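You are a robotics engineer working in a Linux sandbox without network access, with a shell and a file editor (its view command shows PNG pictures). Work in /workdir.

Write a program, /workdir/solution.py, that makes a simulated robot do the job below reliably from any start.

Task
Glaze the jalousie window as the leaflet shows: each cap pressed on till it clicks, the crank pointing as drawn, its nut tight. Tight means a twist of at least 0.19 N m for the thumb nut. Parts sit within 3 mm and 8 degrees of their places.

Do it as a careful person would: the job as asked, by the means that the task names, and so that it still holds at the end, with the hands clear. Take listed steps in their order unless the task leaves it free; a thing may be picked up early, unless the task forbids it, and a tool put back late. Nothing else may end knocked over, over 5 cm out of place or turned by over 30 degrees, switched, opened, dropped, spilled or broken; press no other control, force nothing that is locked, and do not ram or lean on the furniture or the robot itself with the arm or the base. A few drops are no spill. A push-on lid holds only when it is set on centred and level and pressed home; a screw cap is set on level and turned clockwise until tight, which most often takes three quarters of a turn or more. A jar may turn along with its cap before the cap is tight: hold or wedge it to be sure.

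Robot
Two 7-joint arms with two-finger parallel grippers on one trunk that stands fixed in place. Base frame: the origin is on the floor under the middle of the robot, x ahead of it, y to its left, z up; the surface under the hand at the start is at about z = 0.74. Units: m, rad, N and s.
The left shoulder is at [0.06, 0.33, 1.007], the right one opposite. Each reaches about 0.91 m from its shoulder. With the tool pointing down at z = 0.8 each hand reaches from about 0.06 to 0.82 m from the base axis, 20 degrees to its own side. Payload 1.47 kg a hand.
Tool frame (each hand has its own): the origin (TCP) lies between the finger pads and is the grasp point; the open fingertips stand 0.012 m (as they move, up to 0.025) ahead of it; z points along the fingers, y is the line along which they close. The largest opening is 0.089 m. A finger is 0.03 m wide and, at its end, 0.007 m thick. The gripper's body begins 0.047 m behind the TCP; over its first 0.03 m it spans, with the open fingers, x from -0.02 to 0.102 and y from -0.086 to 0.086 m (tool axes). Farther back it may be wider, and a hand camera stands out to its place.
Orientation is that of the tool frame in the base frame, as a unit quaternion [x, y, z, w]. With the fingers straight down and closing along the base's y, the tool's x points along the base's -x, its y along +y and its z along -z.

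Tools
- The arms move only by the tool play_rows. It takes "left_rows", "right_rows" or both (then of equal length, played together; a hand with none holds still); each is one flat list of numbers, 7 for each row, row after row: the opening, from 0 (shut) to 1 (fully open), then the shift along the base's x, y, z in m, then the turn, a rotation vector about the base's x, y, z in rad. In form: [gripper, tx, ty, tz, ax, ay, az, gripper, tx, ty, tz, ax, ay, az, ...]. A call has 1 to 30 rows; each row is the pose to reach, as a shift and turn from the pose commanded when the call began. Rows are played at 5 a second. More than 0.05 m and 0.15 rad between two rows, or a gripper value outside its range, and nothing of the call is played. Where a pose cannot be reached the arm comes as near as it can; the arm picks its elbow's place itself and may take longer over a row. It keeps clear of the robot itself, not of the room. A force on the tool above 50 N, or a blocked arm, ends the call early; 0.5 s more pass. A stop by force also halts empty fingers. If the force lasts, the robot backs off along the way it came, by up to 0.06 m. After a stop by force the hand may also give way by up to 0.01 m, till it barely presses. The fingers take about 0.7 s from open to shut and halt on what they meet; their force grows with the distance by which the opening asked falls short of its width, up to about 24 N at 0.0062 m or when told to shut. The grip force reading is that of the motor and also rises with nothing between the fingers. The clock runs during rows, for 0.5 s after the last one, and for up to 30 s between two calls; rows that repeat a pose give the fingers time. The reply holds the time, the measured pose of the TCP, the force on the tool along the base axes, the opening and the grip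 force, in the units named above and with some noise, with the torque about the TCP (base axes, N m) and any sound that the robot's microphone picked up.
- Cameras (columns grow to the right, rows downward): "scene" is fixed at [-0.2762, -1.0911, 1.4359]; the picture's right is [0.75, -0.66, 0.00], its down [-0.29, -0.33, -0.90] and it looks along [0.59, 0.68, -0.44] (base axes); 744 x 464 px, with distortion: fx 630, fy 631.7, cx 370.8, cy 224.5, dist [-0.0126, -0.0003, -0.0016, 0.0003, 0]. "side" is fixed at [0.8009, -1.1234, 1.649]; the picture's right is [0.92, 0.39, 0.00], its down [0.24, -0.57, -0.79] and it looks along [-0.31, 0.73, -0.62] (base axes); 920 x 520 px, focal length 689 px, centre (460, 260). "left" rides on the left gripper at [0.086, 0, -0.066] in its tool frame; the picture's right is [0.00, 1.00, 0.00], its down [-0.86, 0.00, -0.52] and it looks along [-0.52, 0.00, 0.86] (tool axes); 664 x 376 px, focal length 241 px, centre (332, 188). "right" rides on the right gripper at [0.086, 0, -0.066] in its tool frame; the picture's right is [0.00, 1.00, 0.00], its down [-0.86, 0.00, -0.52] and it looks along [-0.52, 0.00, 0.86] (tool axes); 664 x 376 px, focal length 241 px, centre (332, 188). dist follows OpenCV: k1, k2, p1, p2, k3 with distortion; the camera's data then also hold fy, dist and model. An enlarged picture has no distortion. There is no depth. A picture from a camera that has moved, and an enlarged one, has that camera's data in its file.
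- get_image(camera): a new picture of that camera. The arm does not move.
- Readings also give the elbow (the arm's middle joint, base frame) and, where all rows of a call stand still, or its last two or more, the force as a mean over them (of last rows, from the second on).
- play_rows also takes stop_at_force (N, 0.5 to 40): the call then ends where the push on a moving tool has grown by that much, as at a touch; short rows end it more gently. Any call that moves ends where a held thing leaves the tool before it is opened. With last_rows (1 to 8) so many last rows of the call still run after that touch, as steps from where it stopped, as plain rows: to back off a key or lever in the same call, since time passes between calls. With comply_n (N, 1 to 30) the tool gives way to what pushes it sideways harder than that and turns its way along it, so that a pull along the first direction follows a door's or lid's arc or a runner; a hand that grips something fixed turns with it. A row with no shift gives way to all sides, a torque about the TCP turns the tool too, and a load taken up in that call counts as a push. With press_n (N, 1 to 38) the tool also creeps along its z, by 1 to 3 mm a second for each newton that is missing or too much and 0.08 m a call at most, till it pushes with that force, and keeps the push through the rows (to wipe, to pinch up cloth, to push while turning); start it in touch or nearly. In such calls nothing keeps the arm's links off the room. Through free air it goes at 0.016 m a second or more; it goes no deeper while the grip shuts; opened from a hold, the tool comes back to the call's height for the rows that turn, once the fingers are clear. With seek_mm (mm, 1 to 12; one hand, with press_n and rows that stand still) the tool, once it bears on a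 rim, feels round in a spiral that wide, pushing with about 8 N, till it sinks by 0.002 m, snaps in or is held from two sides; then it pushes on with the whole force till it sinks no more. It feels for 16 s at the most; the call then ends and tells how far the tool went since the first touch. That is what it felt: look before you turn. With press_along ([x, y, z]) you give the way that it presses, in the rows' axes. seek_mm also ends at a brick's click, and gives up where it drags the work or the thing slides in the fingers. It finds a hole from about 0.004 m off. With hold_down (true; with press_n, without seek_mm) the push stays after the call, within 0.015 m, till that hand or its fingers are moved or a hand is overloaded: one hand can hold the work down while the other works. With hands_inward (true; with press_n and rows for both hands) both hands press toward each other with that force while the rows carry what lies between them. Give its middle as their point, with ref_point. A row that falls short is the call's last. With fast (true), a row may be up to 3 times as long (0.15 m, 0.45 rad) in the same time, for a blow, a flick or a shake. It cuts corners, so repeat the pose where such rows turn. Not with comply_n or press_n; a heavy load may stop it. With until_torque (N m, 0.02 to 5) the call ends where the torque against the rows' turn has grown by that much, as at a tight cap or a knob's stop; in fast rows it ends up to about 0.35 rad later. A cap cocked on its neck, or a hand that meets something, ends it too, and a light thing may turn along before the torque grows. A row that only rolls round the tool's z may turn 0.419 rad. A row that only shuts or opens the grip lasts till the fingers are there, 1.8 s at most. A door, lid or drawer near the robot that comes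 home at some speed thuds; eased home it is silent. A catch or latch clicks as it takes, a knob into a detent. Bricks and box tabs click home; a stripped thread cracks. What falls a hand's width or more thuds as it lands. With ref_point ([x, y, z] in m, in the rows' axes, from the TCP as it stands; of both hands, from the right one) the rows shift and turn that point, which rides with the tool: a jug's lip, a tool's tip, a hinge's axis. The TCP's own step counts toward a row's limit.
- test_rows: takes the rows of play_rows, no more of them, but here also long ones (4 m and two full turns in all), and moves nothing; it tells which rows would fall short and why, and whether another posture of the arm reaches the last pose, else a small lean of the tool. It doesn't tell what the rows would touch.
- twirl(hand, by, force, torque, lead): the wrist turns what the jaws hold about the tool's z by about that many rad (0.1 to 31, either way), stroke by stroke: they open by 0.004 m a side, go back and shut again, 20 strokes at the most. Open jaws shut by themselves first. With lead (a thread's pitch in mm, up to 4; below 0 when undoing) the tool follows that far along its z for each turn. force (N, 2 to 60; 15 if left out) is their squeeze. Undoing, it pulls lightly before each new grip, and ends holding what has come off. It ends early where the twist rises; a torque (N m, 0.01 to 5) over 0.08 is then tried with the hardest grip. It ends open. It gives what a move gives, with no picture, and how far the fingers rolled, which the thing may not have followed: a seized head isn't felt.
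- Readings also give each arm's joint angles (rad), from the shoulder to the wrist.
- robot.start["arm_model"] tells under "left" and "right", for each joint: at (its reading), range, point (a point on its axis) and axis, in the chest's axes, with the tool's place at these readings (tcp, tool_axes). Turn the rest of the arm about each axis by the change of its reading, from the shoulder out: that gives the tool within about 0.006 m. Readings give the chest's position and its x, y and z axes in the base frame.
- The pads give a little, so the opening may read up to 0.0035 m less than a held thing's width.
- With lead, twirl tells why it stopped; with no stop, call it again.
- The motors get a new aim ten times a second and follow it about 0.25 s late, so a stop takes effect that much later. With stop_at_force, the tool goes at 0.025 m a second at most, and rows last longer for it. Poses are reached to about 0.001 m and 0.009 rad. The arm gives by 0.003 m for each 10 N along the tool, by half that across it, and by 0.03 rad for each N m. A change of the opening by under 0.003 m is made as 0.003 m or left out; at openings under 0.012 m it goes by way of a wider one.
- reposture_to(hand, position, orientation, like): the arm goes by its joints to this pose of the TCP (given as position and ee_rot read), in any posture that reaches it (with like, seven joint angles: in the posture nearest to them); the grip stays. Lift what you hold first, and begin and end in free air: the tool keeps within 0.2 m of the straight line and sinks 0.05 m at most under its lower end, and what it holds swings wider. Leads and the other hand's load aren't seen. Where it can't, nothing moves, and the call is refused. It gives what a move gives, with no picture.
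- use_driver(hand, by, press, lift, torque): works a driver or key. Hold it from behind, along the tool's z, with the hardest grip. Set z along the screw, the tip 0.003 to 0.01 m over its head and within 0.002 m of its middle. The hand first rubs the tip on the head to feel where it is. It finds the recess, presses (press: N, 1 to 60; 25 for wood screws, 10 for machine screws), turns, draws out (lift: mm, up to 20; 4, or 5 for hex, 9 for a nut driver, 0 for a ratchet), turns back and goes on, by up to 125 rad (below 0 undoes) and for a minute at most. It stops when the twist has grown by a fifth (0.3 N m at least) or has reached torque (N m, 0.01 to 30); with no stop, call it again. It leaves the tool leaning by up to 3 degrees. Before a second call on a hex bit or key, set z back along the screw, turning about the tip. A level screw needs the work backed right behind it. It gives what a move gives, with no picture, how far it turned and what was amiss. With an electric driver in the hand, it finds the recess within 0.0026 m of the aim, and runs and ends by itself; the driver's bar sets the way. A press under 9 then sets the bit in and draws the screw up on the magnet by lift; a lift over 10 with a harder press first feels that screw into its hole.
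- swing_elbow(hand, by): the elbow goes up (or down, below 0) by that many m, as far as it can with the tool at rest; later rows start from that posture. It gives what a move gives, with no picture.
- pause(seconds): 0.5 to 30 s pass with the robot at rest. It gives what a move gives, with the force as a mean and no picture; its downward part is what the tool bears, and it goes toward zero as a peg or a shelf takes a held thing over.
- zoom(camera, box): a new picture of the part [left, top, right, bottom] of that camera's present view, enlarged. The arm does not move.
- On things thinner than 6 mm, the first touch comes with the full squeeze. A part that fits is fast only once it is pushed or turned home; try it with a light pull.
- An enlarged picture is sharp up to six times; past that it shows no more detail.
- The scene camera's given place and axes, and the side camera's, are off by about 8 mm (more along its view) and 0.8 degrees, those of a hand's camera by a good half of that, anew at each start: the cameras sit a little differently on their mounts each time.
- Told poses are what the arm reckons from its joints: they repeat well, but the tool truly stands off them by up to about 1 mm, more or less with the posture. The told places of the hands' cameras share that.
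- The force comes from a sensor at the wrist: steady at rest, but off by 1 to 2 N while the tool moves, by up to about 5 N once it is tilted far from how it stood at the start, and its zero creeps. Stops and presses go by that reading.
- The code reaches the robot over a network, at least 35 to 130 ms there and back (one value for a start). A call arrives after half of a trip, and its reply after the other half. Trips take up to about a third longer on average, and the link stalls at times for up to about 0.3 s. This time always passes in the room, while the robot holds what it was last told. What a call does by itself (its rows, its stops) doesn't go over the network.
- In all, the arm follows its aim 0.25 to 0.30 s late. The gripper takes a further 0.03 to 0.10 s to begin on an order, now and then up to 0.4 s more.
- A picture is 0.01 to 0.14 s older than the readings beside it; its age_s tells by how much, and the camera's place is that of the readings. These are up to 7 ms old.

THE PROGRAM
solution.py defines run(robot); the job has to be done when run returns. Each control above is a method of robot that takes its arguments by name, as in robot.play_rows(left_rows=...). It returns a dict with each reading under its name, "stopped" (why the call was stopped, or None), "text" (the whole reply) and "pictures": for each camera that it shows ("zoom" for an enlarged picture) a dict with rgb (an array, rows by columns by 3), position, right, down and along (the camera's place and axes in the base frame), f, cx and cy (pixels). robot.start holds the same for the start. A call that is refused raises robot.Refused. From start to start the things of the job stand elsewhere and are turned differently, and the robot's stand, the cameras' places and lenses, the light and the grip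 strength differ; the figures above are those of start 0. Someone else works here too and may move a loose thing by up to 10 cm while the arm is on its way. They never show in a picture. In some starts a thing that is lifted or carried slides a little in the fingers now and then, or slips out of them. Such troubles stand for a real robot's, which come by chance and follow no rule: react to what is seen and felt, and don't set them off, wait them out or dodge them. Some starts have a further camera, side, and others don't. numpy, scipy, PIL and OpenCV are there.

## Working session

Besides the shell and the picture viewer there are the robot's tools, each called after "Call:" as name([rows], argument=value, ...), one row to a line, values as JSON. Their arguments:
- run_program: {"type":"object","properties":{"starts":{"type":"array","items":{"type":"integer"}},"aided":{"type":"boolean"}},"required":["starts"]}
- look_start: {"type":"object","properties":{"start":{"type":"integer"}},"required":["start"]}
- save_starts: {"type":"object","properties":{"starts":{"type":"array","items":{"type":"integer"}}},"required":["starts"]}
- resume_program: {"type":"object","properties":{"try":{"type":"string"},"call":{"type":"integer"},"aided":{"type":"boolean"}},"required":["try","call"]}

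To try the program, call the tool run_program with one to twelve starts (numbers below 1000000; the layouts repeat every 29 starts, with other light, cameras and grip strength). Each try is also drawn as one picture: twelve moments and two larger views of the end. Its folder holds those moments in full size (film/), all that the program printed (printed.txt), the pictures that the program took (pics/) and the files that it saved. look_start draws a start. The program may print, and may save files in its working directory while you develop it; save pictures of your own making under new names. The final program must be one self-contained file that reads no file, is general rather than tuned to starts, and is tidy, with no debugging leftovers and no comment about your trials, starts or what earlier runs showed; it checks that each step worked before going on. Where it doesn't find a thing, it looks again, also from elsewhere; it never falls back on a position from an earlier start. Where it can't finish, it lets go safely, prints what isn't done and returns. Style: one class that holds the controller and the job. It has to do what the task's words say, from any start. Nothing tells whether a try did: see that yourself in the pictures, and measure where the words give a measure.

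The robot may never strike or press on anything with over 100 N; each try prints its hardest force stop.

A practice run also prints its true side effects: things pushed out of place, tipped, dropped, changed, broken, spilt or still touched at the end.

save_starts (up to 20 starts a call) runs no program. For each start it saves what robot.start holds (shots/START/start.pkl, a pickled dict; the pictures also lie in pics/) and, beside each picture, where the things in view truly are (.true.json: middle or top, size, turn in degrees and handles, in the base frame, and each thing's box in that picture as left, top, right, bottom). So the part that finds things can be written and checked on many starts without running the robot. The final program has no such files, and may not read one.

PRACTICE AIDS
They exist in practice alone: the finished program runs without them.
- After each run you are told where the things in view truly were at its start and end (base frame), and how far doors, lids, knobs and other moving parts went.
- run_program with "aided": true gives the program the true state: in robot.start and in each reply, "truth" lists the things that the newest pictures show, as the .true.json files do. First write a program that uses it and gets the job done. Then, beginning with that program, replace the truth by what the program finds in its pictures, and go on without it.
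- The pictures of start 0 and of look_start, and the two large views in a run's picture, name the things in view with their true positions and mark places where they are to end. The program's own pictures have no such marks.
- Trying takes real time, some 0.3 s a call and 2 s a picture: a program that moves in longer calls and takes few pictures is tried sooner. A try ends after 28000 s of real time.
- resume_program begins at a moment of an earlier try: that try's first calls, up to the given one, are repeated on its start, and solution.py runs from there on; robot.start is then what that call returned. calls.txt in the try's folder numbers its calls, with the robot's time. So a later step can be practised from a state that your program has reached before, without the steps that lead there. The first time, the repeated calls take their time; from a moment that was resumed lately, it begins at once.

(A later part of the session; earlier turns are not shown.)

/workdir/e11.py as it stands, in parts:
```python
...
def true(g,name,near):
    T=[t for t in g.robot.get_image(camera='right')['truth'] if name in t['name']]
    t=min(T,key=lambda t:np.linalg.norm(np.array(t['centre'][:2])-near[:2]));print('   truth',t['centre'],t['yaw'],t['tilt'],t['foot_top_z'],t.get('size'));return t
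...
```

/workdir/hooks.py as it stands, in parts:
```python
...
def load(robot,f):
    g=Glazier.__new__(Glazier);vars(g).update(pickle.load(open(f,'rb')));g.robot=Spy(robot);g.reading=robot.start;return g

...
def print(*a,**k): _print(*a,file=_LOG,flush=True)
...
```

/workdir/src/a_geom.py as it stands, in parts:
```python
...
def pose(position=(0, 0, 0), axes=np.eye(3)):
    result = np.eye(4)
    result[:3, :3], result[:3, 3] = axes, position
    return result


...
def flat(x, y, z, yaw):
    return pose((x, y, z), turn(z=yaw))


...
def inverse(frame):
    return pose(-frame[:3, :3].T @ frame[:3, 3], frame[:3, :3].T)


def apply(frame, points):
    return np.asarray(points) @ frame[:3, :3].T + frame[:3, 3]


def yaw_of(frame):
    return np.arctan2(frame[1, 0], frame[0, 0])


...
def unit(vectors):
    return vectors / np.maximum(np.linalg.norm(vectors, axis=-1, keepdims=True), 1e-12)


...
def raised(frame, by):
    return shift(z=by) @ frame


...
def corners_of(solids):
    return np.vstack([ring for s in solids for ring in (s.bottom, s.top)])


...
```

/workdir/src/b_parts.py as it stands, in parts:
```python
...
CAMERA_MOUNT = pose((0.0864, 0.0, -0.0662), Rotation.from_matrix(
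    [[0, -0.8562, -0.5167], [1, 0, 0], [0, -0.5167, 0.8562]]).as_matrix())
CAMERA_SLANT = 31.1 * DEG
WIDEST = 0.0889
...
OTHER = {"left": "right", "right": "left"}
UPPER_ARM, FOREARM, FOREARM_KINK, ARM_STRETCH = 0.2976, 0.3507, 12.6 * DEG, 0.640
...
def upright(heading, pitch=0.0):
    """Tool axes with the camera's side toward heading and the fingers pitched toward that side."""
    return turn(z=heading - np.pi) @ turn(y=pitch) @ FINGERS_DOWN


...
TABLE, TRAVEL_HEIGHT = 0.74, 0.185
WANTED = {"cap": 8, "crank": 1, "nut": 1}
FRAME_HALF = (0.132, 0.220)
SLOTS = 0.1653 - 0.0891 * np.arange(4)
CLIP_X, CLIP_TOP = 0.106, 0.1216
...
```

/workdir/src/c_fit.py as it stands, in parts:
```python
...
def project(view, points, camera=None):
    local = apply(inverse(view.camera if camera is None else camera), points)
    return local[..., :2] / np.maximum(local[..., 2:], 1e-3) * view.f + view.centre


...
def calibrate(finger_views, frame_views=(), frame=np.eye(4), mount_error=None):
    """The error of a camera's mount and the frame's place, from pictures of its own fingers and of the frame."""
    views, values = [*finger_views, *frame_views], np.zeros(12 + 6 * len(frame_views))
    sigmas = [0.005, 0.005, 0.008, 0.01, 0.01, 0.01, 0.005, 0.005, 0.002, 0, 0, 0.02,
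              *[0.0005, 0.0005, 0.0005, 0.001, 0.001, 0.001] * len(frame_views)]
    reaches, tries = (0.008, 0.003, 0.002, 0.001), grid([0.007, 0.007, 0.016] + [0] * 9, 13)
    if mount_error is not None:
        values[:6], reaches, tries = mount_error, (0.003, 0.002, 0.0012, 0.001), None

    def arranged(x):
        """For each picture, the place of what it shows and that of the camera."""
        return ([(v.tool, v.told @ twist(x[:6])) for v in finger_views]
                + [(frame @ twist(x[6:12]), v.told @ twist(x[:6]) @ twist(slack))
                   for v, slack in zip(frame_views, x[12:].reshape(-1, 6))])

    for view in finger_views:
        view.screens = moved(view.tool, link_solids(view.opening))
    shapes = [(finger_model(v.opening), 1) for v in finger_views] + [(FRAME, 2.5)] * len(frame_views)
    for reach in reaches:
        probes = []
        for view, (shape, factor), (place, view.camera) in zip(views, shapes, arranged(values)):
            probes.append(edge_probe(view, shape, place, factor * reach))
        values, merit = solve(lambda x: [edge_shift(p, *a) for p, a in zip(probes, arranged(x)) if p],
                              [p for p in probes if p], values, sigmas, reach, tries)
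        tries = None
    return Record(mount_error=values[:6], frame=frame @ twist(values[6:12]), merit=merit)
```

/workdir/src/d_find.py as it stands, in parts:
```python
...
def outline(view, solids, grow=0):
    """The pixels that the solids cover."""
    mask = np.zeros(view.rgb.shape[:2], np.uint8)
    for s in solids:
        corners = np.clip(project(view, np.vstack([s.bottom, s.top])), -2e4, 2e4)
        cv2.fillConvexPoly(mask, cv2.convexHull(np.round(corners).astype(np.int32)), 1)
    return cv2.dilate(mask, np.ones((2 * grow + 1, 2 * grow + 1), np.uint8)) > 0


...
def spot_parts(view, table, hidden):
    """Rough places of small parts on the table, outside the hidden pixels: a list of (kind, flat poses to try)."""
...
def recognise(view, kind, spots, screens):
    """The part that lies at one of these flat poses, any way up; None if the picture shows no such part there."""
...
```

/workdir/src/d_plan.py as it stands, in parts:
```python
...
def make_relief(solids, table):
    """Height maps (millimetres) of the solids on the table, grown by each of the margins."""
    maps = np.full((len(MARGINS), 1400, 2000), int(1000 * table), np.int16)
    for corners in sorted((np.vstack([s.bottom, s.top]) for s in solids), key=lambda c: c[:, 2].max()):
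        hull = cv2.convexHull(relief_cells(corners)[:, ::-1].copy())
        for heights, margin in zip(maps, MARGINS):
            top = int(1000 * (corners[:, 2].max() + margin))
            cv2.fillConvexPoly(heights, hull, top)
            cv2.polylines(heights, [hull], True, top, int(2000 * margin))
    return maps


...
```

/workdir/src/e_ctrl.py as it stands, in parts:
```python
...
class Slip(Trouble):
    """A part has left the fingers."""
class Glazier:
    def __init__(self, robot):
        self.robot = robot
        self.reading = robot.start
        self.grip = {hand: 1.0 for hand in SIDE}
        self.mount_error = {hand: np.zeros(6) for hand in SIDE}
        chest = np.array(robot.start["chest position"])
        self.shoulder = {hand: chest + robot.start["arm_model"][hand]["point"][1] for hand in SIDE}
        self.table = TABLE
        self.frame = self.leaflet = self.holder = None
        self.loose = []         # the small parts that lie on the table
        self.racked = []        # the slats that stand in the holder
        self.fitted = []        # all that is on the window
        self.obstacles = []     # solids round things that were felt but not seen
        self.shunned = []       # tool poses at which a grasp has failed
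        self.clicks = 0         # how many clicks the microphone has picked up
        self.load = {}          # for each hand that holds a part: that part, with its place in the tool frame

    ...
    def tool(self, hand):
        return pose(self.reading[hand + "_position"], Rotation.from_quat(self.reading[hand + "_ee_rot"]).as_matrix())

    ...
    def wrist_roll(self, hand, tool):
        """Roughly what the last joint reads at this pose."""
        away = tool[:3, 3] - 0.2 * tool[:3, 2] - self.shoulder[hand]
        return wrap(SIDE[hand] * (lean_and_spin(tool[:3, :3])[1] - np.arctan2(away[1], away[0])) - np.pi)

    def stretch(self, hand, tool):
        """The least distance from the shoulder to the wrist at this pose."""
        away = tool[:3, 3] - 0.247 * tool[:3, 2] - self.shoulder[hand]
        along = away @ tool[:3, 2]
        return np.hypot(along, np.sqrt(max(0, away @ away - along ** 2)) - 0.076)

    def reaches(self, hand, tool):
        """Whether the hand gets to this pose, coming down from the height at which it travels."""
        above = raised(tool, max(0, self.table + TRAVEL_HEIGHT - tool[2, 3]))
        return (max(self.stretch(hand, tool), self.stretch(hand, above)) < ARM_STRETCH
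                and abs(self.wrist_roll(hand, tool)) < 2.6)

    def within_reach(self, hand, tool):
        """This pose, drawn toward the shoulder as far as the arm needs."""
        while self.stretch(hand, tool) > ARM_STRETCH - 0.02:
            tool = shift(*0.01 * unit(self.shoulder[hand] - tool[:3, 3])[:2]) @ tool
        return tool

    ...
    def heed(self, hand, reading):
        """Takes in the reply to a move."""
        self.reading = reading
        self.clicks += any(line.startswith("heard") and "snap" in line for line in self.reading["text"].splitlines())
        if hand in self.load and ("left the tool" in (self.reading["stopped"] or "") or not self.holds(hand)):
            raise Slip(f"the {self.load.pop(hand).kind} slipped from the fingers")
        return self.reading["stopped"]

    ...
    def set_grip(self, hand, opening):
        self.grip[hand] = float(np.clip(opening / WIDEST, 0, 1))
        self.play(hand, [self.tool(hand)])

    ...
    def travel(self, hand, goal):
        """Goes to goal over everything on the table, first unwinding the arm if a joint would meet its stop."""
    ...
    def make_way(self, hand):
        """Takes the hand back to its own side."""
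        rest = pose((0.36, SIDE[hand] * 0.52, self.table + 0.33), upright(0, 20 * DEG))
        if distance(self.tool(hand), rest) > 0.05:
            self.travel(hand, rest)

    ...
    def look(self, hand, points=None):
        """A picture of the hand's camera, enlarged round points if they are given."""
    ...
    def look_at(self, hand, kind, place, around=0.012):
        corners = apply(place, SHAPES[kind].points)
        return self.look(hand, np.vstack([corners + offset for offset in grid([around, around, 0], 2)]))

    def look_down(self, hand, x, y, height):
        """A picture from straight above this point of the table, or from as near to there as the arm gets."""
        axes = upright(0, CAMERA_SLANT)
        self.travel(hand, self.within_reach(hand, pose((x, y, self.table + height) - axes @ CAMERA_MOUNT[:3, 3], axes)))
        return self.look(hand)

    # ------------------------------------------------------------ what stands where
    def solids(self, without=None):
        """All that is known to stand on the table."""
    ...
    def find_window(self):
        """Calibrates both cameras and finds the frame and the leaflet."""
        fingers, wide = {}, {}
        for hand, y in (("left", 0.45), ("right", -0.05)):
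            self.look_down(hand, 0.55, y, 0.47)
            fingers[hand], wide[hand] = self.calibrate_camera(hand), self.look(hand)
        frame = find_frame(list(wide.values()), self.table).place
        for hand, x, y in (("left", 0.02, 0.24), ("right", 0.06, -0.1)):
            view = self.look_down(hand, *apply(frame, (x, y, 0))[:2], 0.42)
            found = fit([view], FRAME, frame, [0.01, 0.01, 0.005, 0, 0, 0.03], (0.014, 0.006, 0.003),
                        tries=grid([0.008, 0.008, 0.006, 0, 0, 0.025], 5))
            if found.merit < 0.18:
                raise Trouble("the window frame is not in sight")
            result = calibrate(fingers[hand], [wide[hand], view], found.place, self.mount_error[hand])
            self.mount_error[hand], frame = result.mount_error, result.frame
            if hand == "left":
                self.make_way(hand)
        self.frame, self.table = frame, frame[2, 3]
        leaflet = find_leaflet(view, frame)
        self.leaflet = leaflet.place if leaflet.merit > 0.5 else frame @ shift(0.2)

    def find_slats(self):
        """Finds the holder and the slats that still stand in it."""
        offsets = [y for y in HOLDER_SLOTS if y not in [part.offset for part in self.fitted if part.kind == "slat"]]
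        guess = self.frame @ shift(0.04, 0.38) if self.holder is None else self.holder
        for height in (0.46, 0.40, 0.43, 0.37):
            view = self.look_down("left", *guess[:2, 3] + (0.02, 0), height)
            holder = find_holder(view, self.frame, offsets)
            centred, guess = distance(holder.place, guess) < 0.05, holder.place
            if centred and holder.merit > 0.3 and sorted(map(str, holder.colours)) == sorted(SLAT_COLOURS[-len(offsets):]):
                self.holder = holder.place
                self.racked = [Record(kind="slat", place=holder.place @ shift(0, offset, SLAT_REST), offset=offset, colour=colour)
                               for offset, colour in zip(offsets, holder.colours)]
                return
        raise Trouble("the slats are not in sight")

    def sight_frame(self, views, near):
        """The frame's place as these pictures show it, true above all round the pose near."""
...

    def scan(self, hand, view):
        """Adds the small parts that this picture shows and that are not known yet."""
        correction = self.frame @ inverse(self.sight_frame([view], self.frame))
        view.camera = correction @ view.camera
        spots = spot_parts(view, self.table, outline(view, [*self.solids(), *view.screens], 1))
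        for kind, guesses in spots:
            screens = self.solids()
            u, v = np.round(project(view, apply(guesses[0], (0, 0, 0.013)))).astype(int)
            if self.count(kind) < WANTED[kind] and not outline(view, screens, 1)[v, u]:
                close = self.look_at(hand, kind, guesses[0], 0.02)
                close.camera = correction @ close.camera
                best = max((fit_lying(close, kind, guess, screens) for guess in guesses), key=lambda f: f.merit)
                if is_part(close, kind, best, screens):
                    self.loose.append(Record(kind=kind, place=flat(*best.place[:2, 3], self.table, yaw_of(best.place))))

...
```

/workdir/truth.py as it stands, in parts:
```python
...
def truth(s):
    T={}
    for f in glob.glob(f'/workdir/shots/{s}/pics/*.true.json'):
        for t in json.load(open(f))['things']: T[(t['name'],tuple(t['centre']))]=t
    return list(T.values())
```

```bash
cd /workdir && cat hooks.py full.py mk.sh; echo ------; cat smoke.py; echo ------; cat t5.py; echo -----; cat e11.py; echo ----; cat lg sm; ls runs | tail -20
```

```text
# ================= development hooks
import os,time,pickle,sys,traceback
np.set_printoptions(precision=1,suppress=True,linewidth=200)
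DEV=Record(n=0,t0=time.time(),views=[],g=None,calls=0,verbose=False)
def mm(T): return np.r_[T[:3,3]*1e3,Rotation.from_matrix(T[:3,:3]).as_rotvec()/DEG].round(1)
def dump(v): return dict(rgb=cv2.imencode('.png',v.rgb)[1],told=v.told,camera=v.camera,f=v.f,centre=v.centre,opening=v.opening)
def show(v,items,tag):
    im=(255*(v.rgb[...,::-1]/255.)**.7).astype('uint8').copy()
    for m,T,*scr in items:
        for u in project(v,apply(T,m.points[visible(v,m,T,*scr)])): cv2.circle(im,tuple((u*16).astype(int)),12,(0,0,255),-1,cv2.LINE_AA,4)
    cv2.putText(im,tag,(4,16),0,.55,(255,255,0),2);DEV.n+=1;os.makedirs('fit',exist_ok=True);cv2.imwrite(f'fit/{DEV.n:03d}.jpg',im);return DEV.n
class Spy:
    def __init__(s,r): s.r=r;s.start=r.start;s.Refused=r.Refused
    def __getattr__(s,n):
        def call(**k):
            o=getattr(s.r,n)(**k);DEV.calls+=1
            if n=='test_rows':
                if 'every row is in reach' not in o['text']: print(f'   [{DEV.calls}] test:',o['text'][:200])
            elif n not in('zoom','get_image'):
                if n=='reposture_to': print(f'   [{DEV.calls}] REPOSTURE',o[k['hand']+'_joint angles'])
                snd=[l for l in o['text'].split('\n') if any(w in l.lower() for w in('sound','click','thud','heard','crack','short'))]
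                if o.get('stopped') or snd or DEV.verbose or n=='twirl': print(f'   [{DEV.calls}] t={o.get("t")} {n}',{a:b for a,b in k.items() if 'rows' not in a},'STOP' if o.get('stopped') else '',o.get('stopped') or '',(o['text'] if DEV.verbose>1 or n=='twirl' else snd))
            return o
        return call
_is_part=is_part
def is_part(v,kind,f,scr,*a):
    r=_is_part(v,kind,f,scr,*a);n=show(v,[(SHAPES[kind],f.place,scr)],f'{kind} {r} m{f.merit:.2f} g{getattr(f,"grey",-1):.2f} n{f.seen}')
    print(f'   part#{n} {kind} {r} m{f.merit:.2f} g{getattr(f,"grey",-1):.2f} n{f.seen}',mm(f.place)[[0,1,2,5]]);return r
def save(g,name):
    pickle.dump({k:v for k,v in vars(g).items() if k not in('robot','reading')},open(f'{name}.pkl','wb'))
    print(f'== {name}: call {DEV.calls} t={g.reading["t"]:.0f} real={time.time()-DEV.t0:.0f}',flush=True)
def load(robot,f):
    g=Glazier.__new__(Glazier);vars(g).update(pickle.load(open(f,'rb')));g.robot=Spy(robot);g.reading=robot.start;return g

_LOG=open('log.txt','w')
_print=print
def print(*a,**k): _print(*a,file=_LOG,flush=True)
_fit=fit
def fit(views,shape,place,sigmas,reaches,screens=(),tries=None,pivot=None):
    r=_fit(views,shape,place,sigmas,reaches,screens,tries,pivot);who=sys._getframe(1).f_code.co_name
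    if who not in('fit_lying','<genexpr>'):
        P=place if pivot is None else pivot
        n=show(views[-1],[(shape,r.place,screens)],f'{who} m{r.merit:.2f} n{r.seen}')
        print(f'   fit#{n} [{DEV.calls}] {who} m{r.merit:.2f} n{r.seen} d',mm(inverse(P)@r.place@inverse(place)@P))
        pickle.dump(dict(views=[dump(v) for v in views],place=place,found=r.place,pivot=pivot,screens=list(screens),vscreens=[v.screens for v in views]),open(f'fit/{n:03d}.pkl','wb'))
    return r
def desc(p):
    g=p.grasp;T=p.part.place@g.tool;return f"{p.part.kind} at {mm(p.part.place)[[0,1,5]]} {p.hand} cost {p.cost:.1f} pitch {g.pitch/DEG:.0f} slide {g.slide*1e3:.0f} w {g.width*1e3:.0f} open {p.opening*1e3:.0f} head {wrap(lean_and_spin(T[:3,:3])[1]+np.pi)/DEG:.0f}"
_take=Glazier.take
def take(s,plan):
    print(f' take [{DEV.calls}]',desc(plan));_take(s,plan);print('   lifted t=',s.reading['t'],round(s.opening(plan.hand)*1e3,1),s.reading[plan.hand+'_grasp_force'],s.reading[plan.hand+'_force'])
Glazier.take=take
def guarded(f):
    def run(robot):
        try: f(robot)
        except Exception: print(traceback.format_exc());_print(traceback.format_exc()[-300:])
        _print('real',round(time.time()-DEV.t0))
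    return run
def truth(g,hand,*names):
    for t in g.robot.get_image(camera=hand).get('truth') or []:
        if any(n in t['name'] for n in names): print('   truth',t['name'],t['centre'],'yaw',t['yaw'],'tilt',t['tilt'],t['foot_top_z'])
_attempt=Glazier.attempt
def attempt(s,task,step):
    r=_attempt(s,task,step);save(s,task.replace(' ','_'));return r
Glazier.attempt=attempt
DEV.truth=None
_lower=Glazier.lower
def lower(s,hand,seat,height,force,step=.001):
    r=_lower(s,hand,seat,height,force,step)
    if s.load[hand].kind!='slat' or height<0 or r>height+.002: print(f'   [{DEV.calls}] lower to {height*1e3:.1f} f{force} -> {r*1e3:.1f}',mm(inverse(seat)@s.tool(hand)@s.load[hand].held),s.reading[hand+'_force'],'STOP' if s.reading['stopped'] else '')
    return r
Glazier.lower=lower
_drag=Glazier.drag
def drag(s,plan):
    print(f' drag [{DEV.calls}]',plan.hand,plan.part.kind,mm(plan.part.place)[[0,1,5]],plan.way*1e3,round(plan.grasp.pitch/DEG),round(plan.grasp.slide*1e3));_drag(s,plan)
Glazier.drag=drag
@guarded
def run(robot):
    Glazier(Spy(robot)).glaze()
#!/bin/bash
cd /workdir; cat src/[a-f]_*.py hooks.py $1 > solution.py; python3 -c "exec(open('/workdir/solution.py').read())" && wc -l solution.py
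------
"""Kinematic mock: runs the job's control flow with vision stubbed out."""
import sys,glob,pickle,traceback
exec(''.join(open(f).read() for f in sorted(glob.glob('/workdir/src/[a-f]_*.py'))))
exec(open('/workdir/t5.py').read().split("from truth import truth")[1].split("if __name__")[0].join(["from truth import truth",""]))
class Mock:
    Refused=RuntimeError
    def __init__(s,st): s.start=st;s.r={k:v for k,v in st.items()};s.r['text']='heard: snap';s.r['stopped']=None;s.n=0;s.w={}
    def play_rows(s,**k):
        s.n+=1;s.r=dict(s.r);s.r['stopped']='the torque grew' if 'until_torque' in k else None
        for h in SIDE:
            if h+'_rows' in k:
                R=np.reshape(k[h+'_rows'],(-1,7));assert 1<=len(R)<=30,len(R);f=3 if k.get('fast') else 1
                d=np.diff(np.vstack([np.zeros(6),R[:,1:]]),axis=0);assert np.linalg.norm(d[:,:3],axis=1).max()<=.05*f,d
                s.r[h+'_position']=np.add(s.r[h+'_position'],R[-1,1:4]);s.r[h+'_ee_rot']=(Rotation.from_rotvec(R[-1,4:])*Rotation.from_quat(s.r[h+'_ee_rot'])).as_quat()
                s.r[h+'_grip_width']=max(R[-1,0]*WIDEST,s.w.get(h,0) if R[-1,0]==0 else 0)
                s.r[h+'_joint angles']=[0,0,0,0,0,0,G.wrist_roll(h,pose(s.r[h+'_position'],Rotation.from_quat(s.r[h+'_ee_rot']).as_matrix()))]
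        return s.r
    def test_rows(s,**k): return dict(text='every row is in reach' if s.n%17 else 'no')
    def reposture_to(s,**k): return s.r
    def pause(s,**k): return s.r
    def get_image(s,camera,**k):
        T=G.tool(camera)@CAMERA_MOUNT;p=dict(rgb=np.zeros((376,664,3),'uint8'),position=T[:3,3],right=T[:3,0],down=T[:3,1],along=T[:3,2],f=241,cx=332,cy=188)
        return dict(pictures={camera:p,'zoom':p},text='')
    zoom=get_image
def fit(views,shape,place,*a,**k): return Record(place=place,merit=.5,seen=500)
def is_part(*a): return True
def slat_colour(v,p): return next(x.colour for x in G.racked if distance(x.place,p)<.005)
_cd=Glazier.come_down
def cd(s,plan): s.robot.w[plan.hand]=plan.grasp.width;return _cd(s,plan)
Glazier.come_down=cd
_ts=Glazier.take_slat
def ts(s,*a): s.robot.w['left']=.006;return _ts(s,*a)
Glazier.take_slat=ts
_dr=Glazier.drag
def dr(s,plan):
    _dr(s,plan);plan.part.place=shift(*plan.way)@plan.part.place;s.loose.append(plan.part);print('  drag',plan.part.kind)
Glazier.drag=dr
def lower(s,hand,seat,height,force,step=.001,_l=Glazier.lower): return _l(s,hand,seat,max(height,0),force,step)
Glazier.lower=lower
for n in map(int,sys.argv[1:]):
    g,F=world(n);G=Glazier(Mock(g.robot.start));G.frame,G.leaflet,G.loose=g.frame,g.leaflet,g.loose
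    T=[t for t in truth(n) if t['name'].endswith('slat')];T.sort(key=lambda t:t['centre'][1])
    G.holder=flat(*np.mean([t['centre'] for t in T],0)[:2],.74,(T[0]['yaw']+90)*DEG)
    G.racked=[Record(kind='slat',place=G.holder@shift(0,y,SLAT_REST),offset=y,colour=t['name'].split()[0]) for y,t in zip(HOLDER_SLOTS,T)]
    G.glaze();print(n,'calls',G.robot.n)
------
import glob,pickle,time,sys
exec(''.join(open(f).read() for f in sorted(glob.glob('/workdir/src/[a-f]_*.py'))))
from truth import truth
np.set_printoptions(precision=3,suppress=True,linewidth=200)
FC=[(.4655,-.0047),(.415,.147),(.465,.195),(.565,.09),(.565,.095),(.515,.045),(.565,.05),(.465,-.004),(.47,-.005),(.565,-.055),(.565,-.05),(.613,-.055),(.515,.245),(.625,-.005),(.615,.047)]
NAME={'clip cap':'cap','thumb nut':'nut','window crank':'crank'}
def desc(p):
    if p is None: return 'NONE'
    g=p.grasp;T=p.part.place@g.tool;return f"{p.hand} cost {p.cost:.1f} pitch {g.pitch/DEG:.0f} slide {g.slide*1e3:.0f} w {g.width*1e3:.0f} across {g.across*1e3:.0f} open {p.opening*1e3:.0f} head {wrap(lean_and_spin(T[:3,:3])[1]+np.pi)/DEG:.0f}"
def world(s):
    st=pickle.load(open(f'shots/{s}/start.pkl','rb'));g=Glazier(Record(start=st));F=flat(*FC[s],.74,0);g.frame=F;g.leaflet=F@flat(.24,0,0,0)
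    for t in truth(s):
        if t['name'] in NAME:
            k=NAME[t['name']];g.loose.append(Record(kind=k,place=flat(*t['centre'][:2],.74,(t['yaw']+(90 if k=='cap' else 0))*DEG)@shift(-.028*(k=='crank'))))
    return g,F
if __name__=='__main__':
  for s in range(15):
    g,F=world(s)
    print('layout',s,len(g.loose),'in frame:',[p.kind for p in g.loose if g.in_frame(p)])
    for p in g.loose:
        t0=time.time();pl=g.plan_any([p])
        if pl is None or pl.cost>3: print('  ',p.kind,(inverse(F)@p.place)[:2,3],desc(pl),round(time.time()-t0,2))
        if pl is None or pl.cost>6:
            d=g.plan_drag(p);print('      drag',d and (d.hand,d.way,d.grasp.slide,d.grasp.pitch/DEG),round(time.time()-t0,2))
            if d: p.place=shift(*d.way)@p.place;print('      then',desc(g.plan_any([p])))
-----
def lie(kind,axes):
    c=np.vstack([r for s in SHAPES[kind].solids for r in (s.bottom,s.top)])@axes.T
    lo,hi=c.min(0),c.max(0)
    return Record(place=pose((-(lo[0]+hi[0])/2,-(lo[1]+hi[1])/2,-lo[2]),axes),size=hi-lo)
def shots(g,tag,P):
    for i,(h,p,head) in enumerate(((0.3,CAMERA_SLANT,0),(0.13,0,0),(0.13,0,90*DEG),(0.13,0,-90*DEG))):
        axes=upright(head,p);g.grip['right']=1.0
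        T=pose(P+h*UP-axes@CAMERA_MOUNT[:3,3],axes) if i==0 else pose(P+0.075*UP,axes)
        g.travel('right',T)
        r=0.055 if 'crank' in tag else 0.022
        v=g.look('right',P+grid([r,r,0],2)+0.01*UP);pickle.dump(dump(v),open(f'{tag}_{i}.pkl','wb'));cv2.imwrite(f'{tag}_{i}.png',v.rgb[...,::-1])
def true(g,name,near):
    T=[t for t in g.robot.get_image(camera='right')['truth'] if name in t['name']]
    t=min(T,key=lambda t:np.linalg.norm(np.array(t['centre'][:2])-near[:2]));print('   truth',t['centre'],t['yaw'],t['tilt'],t['foot_top_z'],t.get('size'));return t
def flip(g,F,width,out,p1=-25,p2=55):
    # F: flat frame at the part's middle; camera toward +x
    a=grasp(0,0,0,p1*DEG,0.008*(1 if p1<0 else -1),0.0035,width,width,0);b=grasp(0,0,0,p2*DEG,-0.008*(1 if p1<0 else -1),0.0035,width,width,0)
    g.grip['right']=min(1,(width+0.014)/WIDEST);g.travel('right',raised(F@a.tool,0.05));g.settle('right',raised(F@a.tool,0.03));g.feel('right',F@a.tool,5)
    g.set_grip('right',0);print('  shut',g.opening('right'));g.move('right',raised(g.tool('right'),0.05))
    g.travel('right',raised(out@b.tool,0.04));g.feel('right',raised(out@b.tool,-0.005),2.5,0.002);print('  down',mm(inverse(out@b.tool)@g.tool('right')))
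    g.set_grip('right',width+0.014);g.move('right',raised(g.tool('right'),0.05))
@guarded
def run(robot):
    g=load(robot,'/workdir/runs/030_start38/slat_4.pkl');g.make_way('left')
    g.loose=[];g.survey()
    cap=min((p for p in g.loose if p.kind=='cap'),key=lambda p:np.linalg.norm(p.place[:2,3]-(.572,-.318)))
    nut=next(p for p in g.loose if p.kind=='nut');crank=next(p for p in g.loose if p.kind=='crank')
    print([(p.kind,mm(p.place)[[0,1,5]]) for p in g.loose])
    for part,name,width,out,F in ((cap,'cap',.02,flat(.5,-.5,g.table,0),cap.place),(nut,'nut',.025,flat(.6,-.52,g.table,0),nut.place),
                            (crank,'crank',.082,flat(.7,-.54,g.table,0),crank.place@flat(.029,0,0,90*DEG))):
        g.forget(part)
        if np.cos(yaw_of(F))<0: F=F@flat(0,0,0,np.pi)
        for k in range(4):
            print(name,k);flip(g,F,width,out)
            if k<2: shots(g,f'{name}{k}',out[:3,3])
            else: g.look_down('right',*out[:2,3],0.3)
            t=true(g,name,out[:3,3]);F=flat(*t['centre'][:2],g.table,0)
----
#!/bin/bash
# last log, shortened
d=${1:-$(ls -d /workdir/runs/* | tail -1)}; [ -d "$d" ] || d=$(ls -d /workdir/runs/$1* | tail -1)
sed -e 's/stopped in row \([0-9]*\) ([a-z]* hand): the force on the tool changed by as much as was asked.*got/row \1 force/' -e "s/'stop_at_force'/f/" -e 's/play_rows //' -e 's/  */ /g' -e 's/\[ /[/g' $d/log.txt | cut -c1-${W:-200}
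#!/bin/bash
# summary of all logs of a run
for d in /workdir/runs/$1_*; do echo "### $(basename $d)  $(grep '^==' $d/log.txt | tail -1)"; grep -E '^[A-Za-z]|left the tool|thud|crack|50 N|^  twist' $d/log.txt | sed -e 's/; the commanded pose is now the measured one//' -e 's/  */ /g' | cut -c1-${W:-170}; done
029_start2
029_start4
029_start5
029_start6
029_start7
030_start29
030_start30
030_start32
030_start33
030_start36
030_start37
030_start38
030_start39
030_start40
030_start41
030_start42
030_start43
031_start37
032_start38
033_start38
```

```bash
cd /workdir && ls shots | tr '\n' ' '; ls shots/3 shots/3/pics; cat truth.py; python3 - <<'E'
import json
d=json.load(open('/workdir/shots/3/pics/000_scene.true.json'))
print(type(d))
for t in (d if isinstance(d,list) else d['things']): 
    if 'leaf' in t['name'] or 'stand' in t['name']: print(t)
E
```

```text
0 1 10 11 12 13 14 2 3 4 5 6 7 8 9 shots/3:
pics
start.pkl

shots/3/pics:
000_left.json
000_left.png
000_left.true.json
000_right.json
000_right.png
000_right.true.json
000_scene.json
000_scene.png
000_scene.true.json
000_side.json
000_side.png
000_side.true.json
import json,glob
def truth(s):
    T={}
    for f in glob.glob(f'/workdir/shots/{s}/pics/*.true.json'):
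        for t in json.load(open(f))['things']: T[(t['name'],tuple(t['centre']))]=t
    return list(T.values())
<class 'dict'>
```

```bash
cd /workdir && python3 - <<'E'
from truth import truth
print(sorted(set(t['name'] for t in truth(3))))
import cv2,numpy as np,glob
ims=[]
for s in range(15):
    im=cv2.imread(f'shots/{s}/pics/000_scene.png');ims.append(cv2.resize(im,(496,309)))
cv2.imwrite('v/b.png',np.vstack([np.hstack(ims[i*3:i*3+3]) for i in range(5)]))
E
```

```text
['clip cap', 'frosted slat', 'green slat', 'slat holder', 'thumb nut', 'window crank']
```

View /workdir/v/b.png

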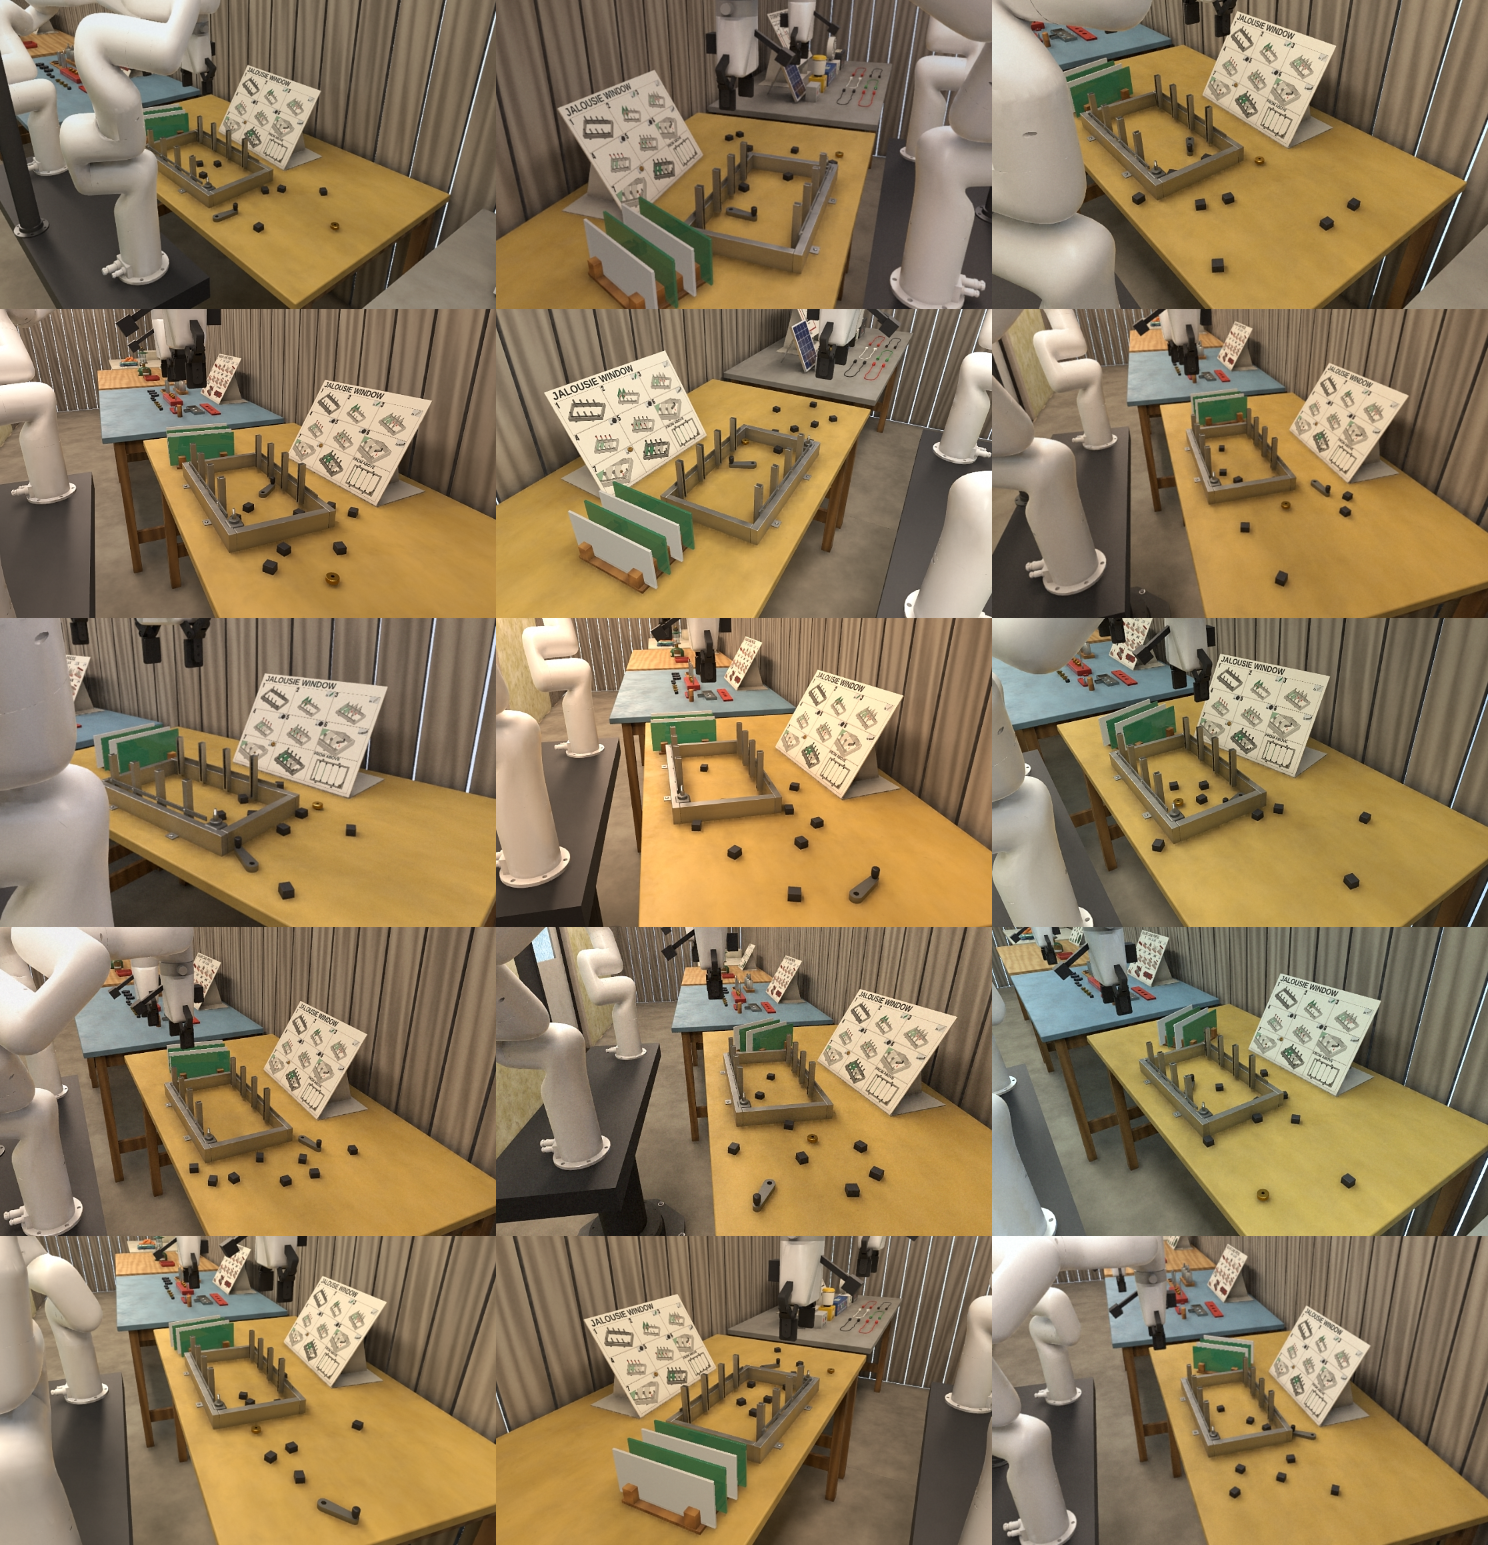

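```bash
cd /workdir && cp -r src old/src_0340 && python3 - <<'E'
import re
def sub(path,old,new,count=1):
    s=open(path).read();assert s.count(old)>=1,(path,old);assert count!=1 or s.count(old)==1,(path,old,s.count(old));open(path,'w').write(s.replace(old,new))
sub('src/d_find.py','np.vstack([s.bottom, s.top])','corners_of([s])')
sub('src/d_plan.py','(np.vstack([s.bottom, s.top]) for s in solids)','(corners_of([s]) for s in solids)')
p='src/e_ctrl.py'
sub(p,'''        self.shunned = []       # tool poses at which a grasp has failed
''','''        self.shunned = []       # tool poses at which a grasp has failed
        self.last_seen = []     # points near which parts that are being looked for were last known to be
''')
sub(p,'''    def stretch(self, hand, tool):
        """The least distance from the shoulder to the wrist at this pose."""
        away = tool[:3, 3] - 0.247 * tool[:3, 2] - self.shoulder[hand]
        along = away @ tool[:3, 2]
        return np.hypot(along, np.sqrt(max(0, away @ away - along ** 2)) - 0.076)

    def reaches(self, hand, tool):
        """Whether the hand gets to this pose, coming down from the height at which it travels."""
        above = raised(tool, max(0, self.table + TRAVEL_HEIGHT - tool[2, 3]))
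        return (max(self.stretch(hand, tool), self.stretch(hand, above)) < ARM_STRETCH
                and abs(self.wrist_roll(hand, tool)) < 2.6)
''','''    def wrist(self, hand, tool):
        """The shortest way from the shoulder to the wrist at this pose."""
        along = tool[:3, 2]
        away = tool[:3, 3] - 0.247 * along - self.shoulder[hand]
        return away - 0.076 * unit(away - (away @ along) * along)

    def stretch(self, hand, tool):
        return np.linalg.norm(self.wrist(hand, tool))

    def wrist_bend(self, hand, tool):
        """How far the tool points below the line of the forearm, with the elbow up."""
        wrist = self.wrist(hand, tool)
        span, level = np.linalg.norm(wrist), unit(wrist[:2])
        corner = np.arccos(np.clip((span ** 2 + FOREARM ** 2 - UPPER_ARM ** 2) / (2 * span * FOREARM), -1, 1))
        return np.arctan2(-tool[2, 2], tool[:2, 2] @ level) - np.arctan2(-wrist[2], wrist[:2] @ level) - corner - FOREARM_KINK

    def reaches(self, hand, tool):
        """Whether the hand gets to this pose, coming down from the height at which it travels, with its wrist bent."""
        above = raised(tool, max(0, self.table + TRAVEL_HEIGHT - tool[2, 3]))
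        return (max(self.stretch(hand, tool), self.stretch(hand, above)) < ARM_STRETCH
                and abs(self.wrist_roll(hand, tool)) < 2.6 and self.wrist_bend(hand, raised(tool, 0.02)) > 0.22)
''')
sub(p,'''            raise Slip(f"the {self.load.pop(hand).kind} slipped from the fingers")
''','''            self.last_seen.append(self.tool(hand)[:3, 3])
            raise Slip(f"the {self.load.pop(hand).kind} slipped from the fingers")
''')
sub(p,'''    def look_down(self, hand, x, y, height):
        """A picture from straight above this point of the table, or from as near to there as the arm gets."""
        axes = upright(0, CAMERA_SLANT)
        self.travel(hand, self.within_reach(hand, pose((x, y, self.table + height) - axes @ CAMERA_MOUNT[:3, 3], axes)))
        return self.look(hand)
''','''    def overhead(self, hand, point, height):
        """The pose at which the camera looks straight down on this point of the table, or the nearest in reach."""
        axes = upright(0, CAMERA_SLANT)
        return self.within_reach(hand, pose((*point[:2], self.table + height) - axes @ CAMERA_MOUNT[:3, 3], axes))

    def look_down(self, hand, point, height):
        """A picture from above this point of the table, with the fingers wide open."""
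        self.travel(hand, self.overhead(hand, point, height))
        if self.grip[hand] < 1:
            self.set_grip(hand, WIDEST)
        return self.look(hand)
''')
sub(p,'self.look_down(hand, 0.55, y, 0.47)','self.look_down(hand, (0.55, y), 0.47)')
sub(p,'self.look_down(hand, *apply(frame, (x, y, 0))[:2], 0.42)','self.look_down(hand, apply(frame, (x, y, 0)), 0.42)')
sub(p,'self.look_down("left", *guess[:2, 3] + (0.02, 0), height)','self.look_down("left", apply(guess, (0.02, 0, 0)), height)')
sub(p,'''            result = calibrate(fingers[hand], [wide[hand], view], found.place, self.mount_error[hand])
''','''            frame = flat(*found.place[:2, 3], self.table, yaw_of(found.place))
            result = calibrate(fingers[hand], [wide[hand], view], frame, self.mount_error[hand])
''')
sub('src/c_fit.py','0.005, 0.005, 0.002, 0, 0, 0.02,','0.005, 0.005, 0.0008, 0, 0, 0.02,')
s=open(p).read();i=s.index('    def scan(self')
s=s[:i]+'''    def scan(self, hand, point, height=0.4):
        """Looks down on this point and adds the small parts that show there and are not known yet."""
        self.make_way(OTHER[hand])
        view = self.look_down(hand, point, height)
        correction = self.frame @ inverse(self.sight_frame([view], self.frame))
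        view.camera = correction @ view.camera
        for kind, spots in spot_parts(view, self.table, outline(view, [*self.solids(), *view.screens], 1)):
            screens = self.solids()
            u, v = np.round(project(view, apply(spots[0], (0, 0, 0.013)))).astype(int)
            if self.count(kind) < WANTED[kind] and not outline(view, screens, 1)[v, u]:
                close = self.look_at(hand, kind, spots[0], 0.02)
                close.camera = correction @ close.camera
                self.loose += filter(None, [recognise(close, kind, spots, screens)])

    def count(self, kind):
        return sum(part.kind == kind for part in [*self.loose, *self.racked, *self.fitted, *self.load.values()])

    def survey(self):
        """Looks over the table, from one place after another, till all the small parts are found."""
        points = list(apply(self.frame, [(x, y, 0) for x, y in VIEWPOINTS]))
        for point in points[:2] + self.last_seen[::-1] + points[2:]:
            if all(self.count(kind) == number for kind, number in WANTED.items()):
                break
            if not any(np.linalg.norm(part.place[:2, 3] - point[:2]) < 0.003 for part in self.loose):
                self.scan("left" if point[1] > self.frame[1, 3] + 0.1 else "right", point)
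        self.last_seen = []
'''
open(p,'w').write(s)
sub('src/b_parts.py','''FRAME_HALF = (0.132, 0.220)
''','''VIEWPOINTS = ((0, -0.05), (0.04, -0.4), (0.17, -0.14), (-0.12, -0.2), (0, 0.12), (0, 0.03), (0.06, -0.15),
              (0.19, -0.3), (0, 0.3), (-0.13, 0.09), (0.15, 0.12))
FRAME_HALF = (0.132, 0.220)
''')
E
grep -n "wrist\b\|stretch" src/*.py | head -30
```

```text
src/e_ctrl.py:51:    def wrist(self, hand, tool):
src/e_ctrl.py:52:        """The shortest way from the shoulder to the wrist at this pose."""
src/e_ctrl.py:57:    def stretch(self, hand, tool):
src/e_ctrl.py:58:        return np.linalg.norm(self.wrist(hand, tool))
src/e_ctrl.py:62:        wrist = self.wrist(hand, tool)
src/e_ctrl.py:63:        span, level = np.linalg.norm(wrist), unit(wrist[:2])
src/e_ctrl.py:65:        return np.arctan2(-tool[2, 2], tool[:2, 2] @ level) - np.arctan2(-wrist[2], wrist[:2] @ level) - corner - FOREARM_KINK
src/e_ctrl.py:68:        """Whether the hand gets to this pose, coming down from the height at which it travels, with its wrist bent."""
src/e_ctrl.py:70:        return (max(self.stretch(hand, tool), self.stretch(hand, above)) < ARM_STRETCH
src/e_ctrl.py:75:        while self.stretch(hand, tool) > ARM_STRETCH - 0.02:
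src/e_ctrl.py:80:        """The poses, one a row, that lead through goals without winding the wrist past its stop."""
src/f_job.py:216:            if all(self.stretch("left", raised(p, 0.14) @ g.tool) < ARM_STRETCH - 0.005 for p in (slat.place, seat)):
src/f_job.py:431:        """Opens the fingers round the nut, rolls back till the wrist is at this angle, and shuts them again."""
```

```bash
cd /workdir && grep -h -A3 "^ take" runs/030_*/log.txt | grep -E "^ take|lifted" | paste - - 2>/dev/null | awk '{print}' | sed -e 's/  */ /g' | grep -oE "(cap|nut|crank) at.* w [0-9]+ .*lifted t= [0-9.]+ [0-9.]+" | sed -E 's/ at.* w ([0-9]+) .*lifted t= [0-9.]+ / \1 /' | sort | uniq -c | sort -k2,2 -k3,3n -k4,4n | awk '{printf "%s/%s:%s(%s) ",$2,$3,$4,$1}'; echo; grep -h "confirm" runs/030_*/log.txt | sed -e 's/  */ /g' | awk '{print $4}' | sort | uniq -c | awk '{printf "%s(%s) ",$2,$1}'
```

```text
cap/20:19.8(9) cap/20:19.9(16) cap/20:20.0(8) cap/20:20.4(5) cap/20:20.5(2) cap/23:22.7(1) cap/23:22.8(2) cap/23:22.9(1) cap/23:23.1(2) cap/23:23.2(5) crank/24:22.1(1) crank/24:24.3(2) crank/24:24.4(4) crank/24:24.5(2) nut/25:24.4(1) nut/25:24.7(2) nut/25:24.8(1) nut/25:24.9(1) nut/25:25.0(1) 
m0.22(1) m0.24(1) m0.30(2) m0.34(1) m0.36(1) m0.39(2) m0.42(1) m0.45(1) m0.47(3) m0.49(1) m0.51(2) m0.53(1) m0.55(1) m0.56(1) m0.57(3) m0.58(2) m0.59(2) m0.60(3) m0.61(4) m0.62(1) m0.63(6) m0.64(3) m0.65(4) m0.66(6) m0.67(3) m0.68(1) m0.69(6) m0.70(15) m0.71(8) m0.72(2) 
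```

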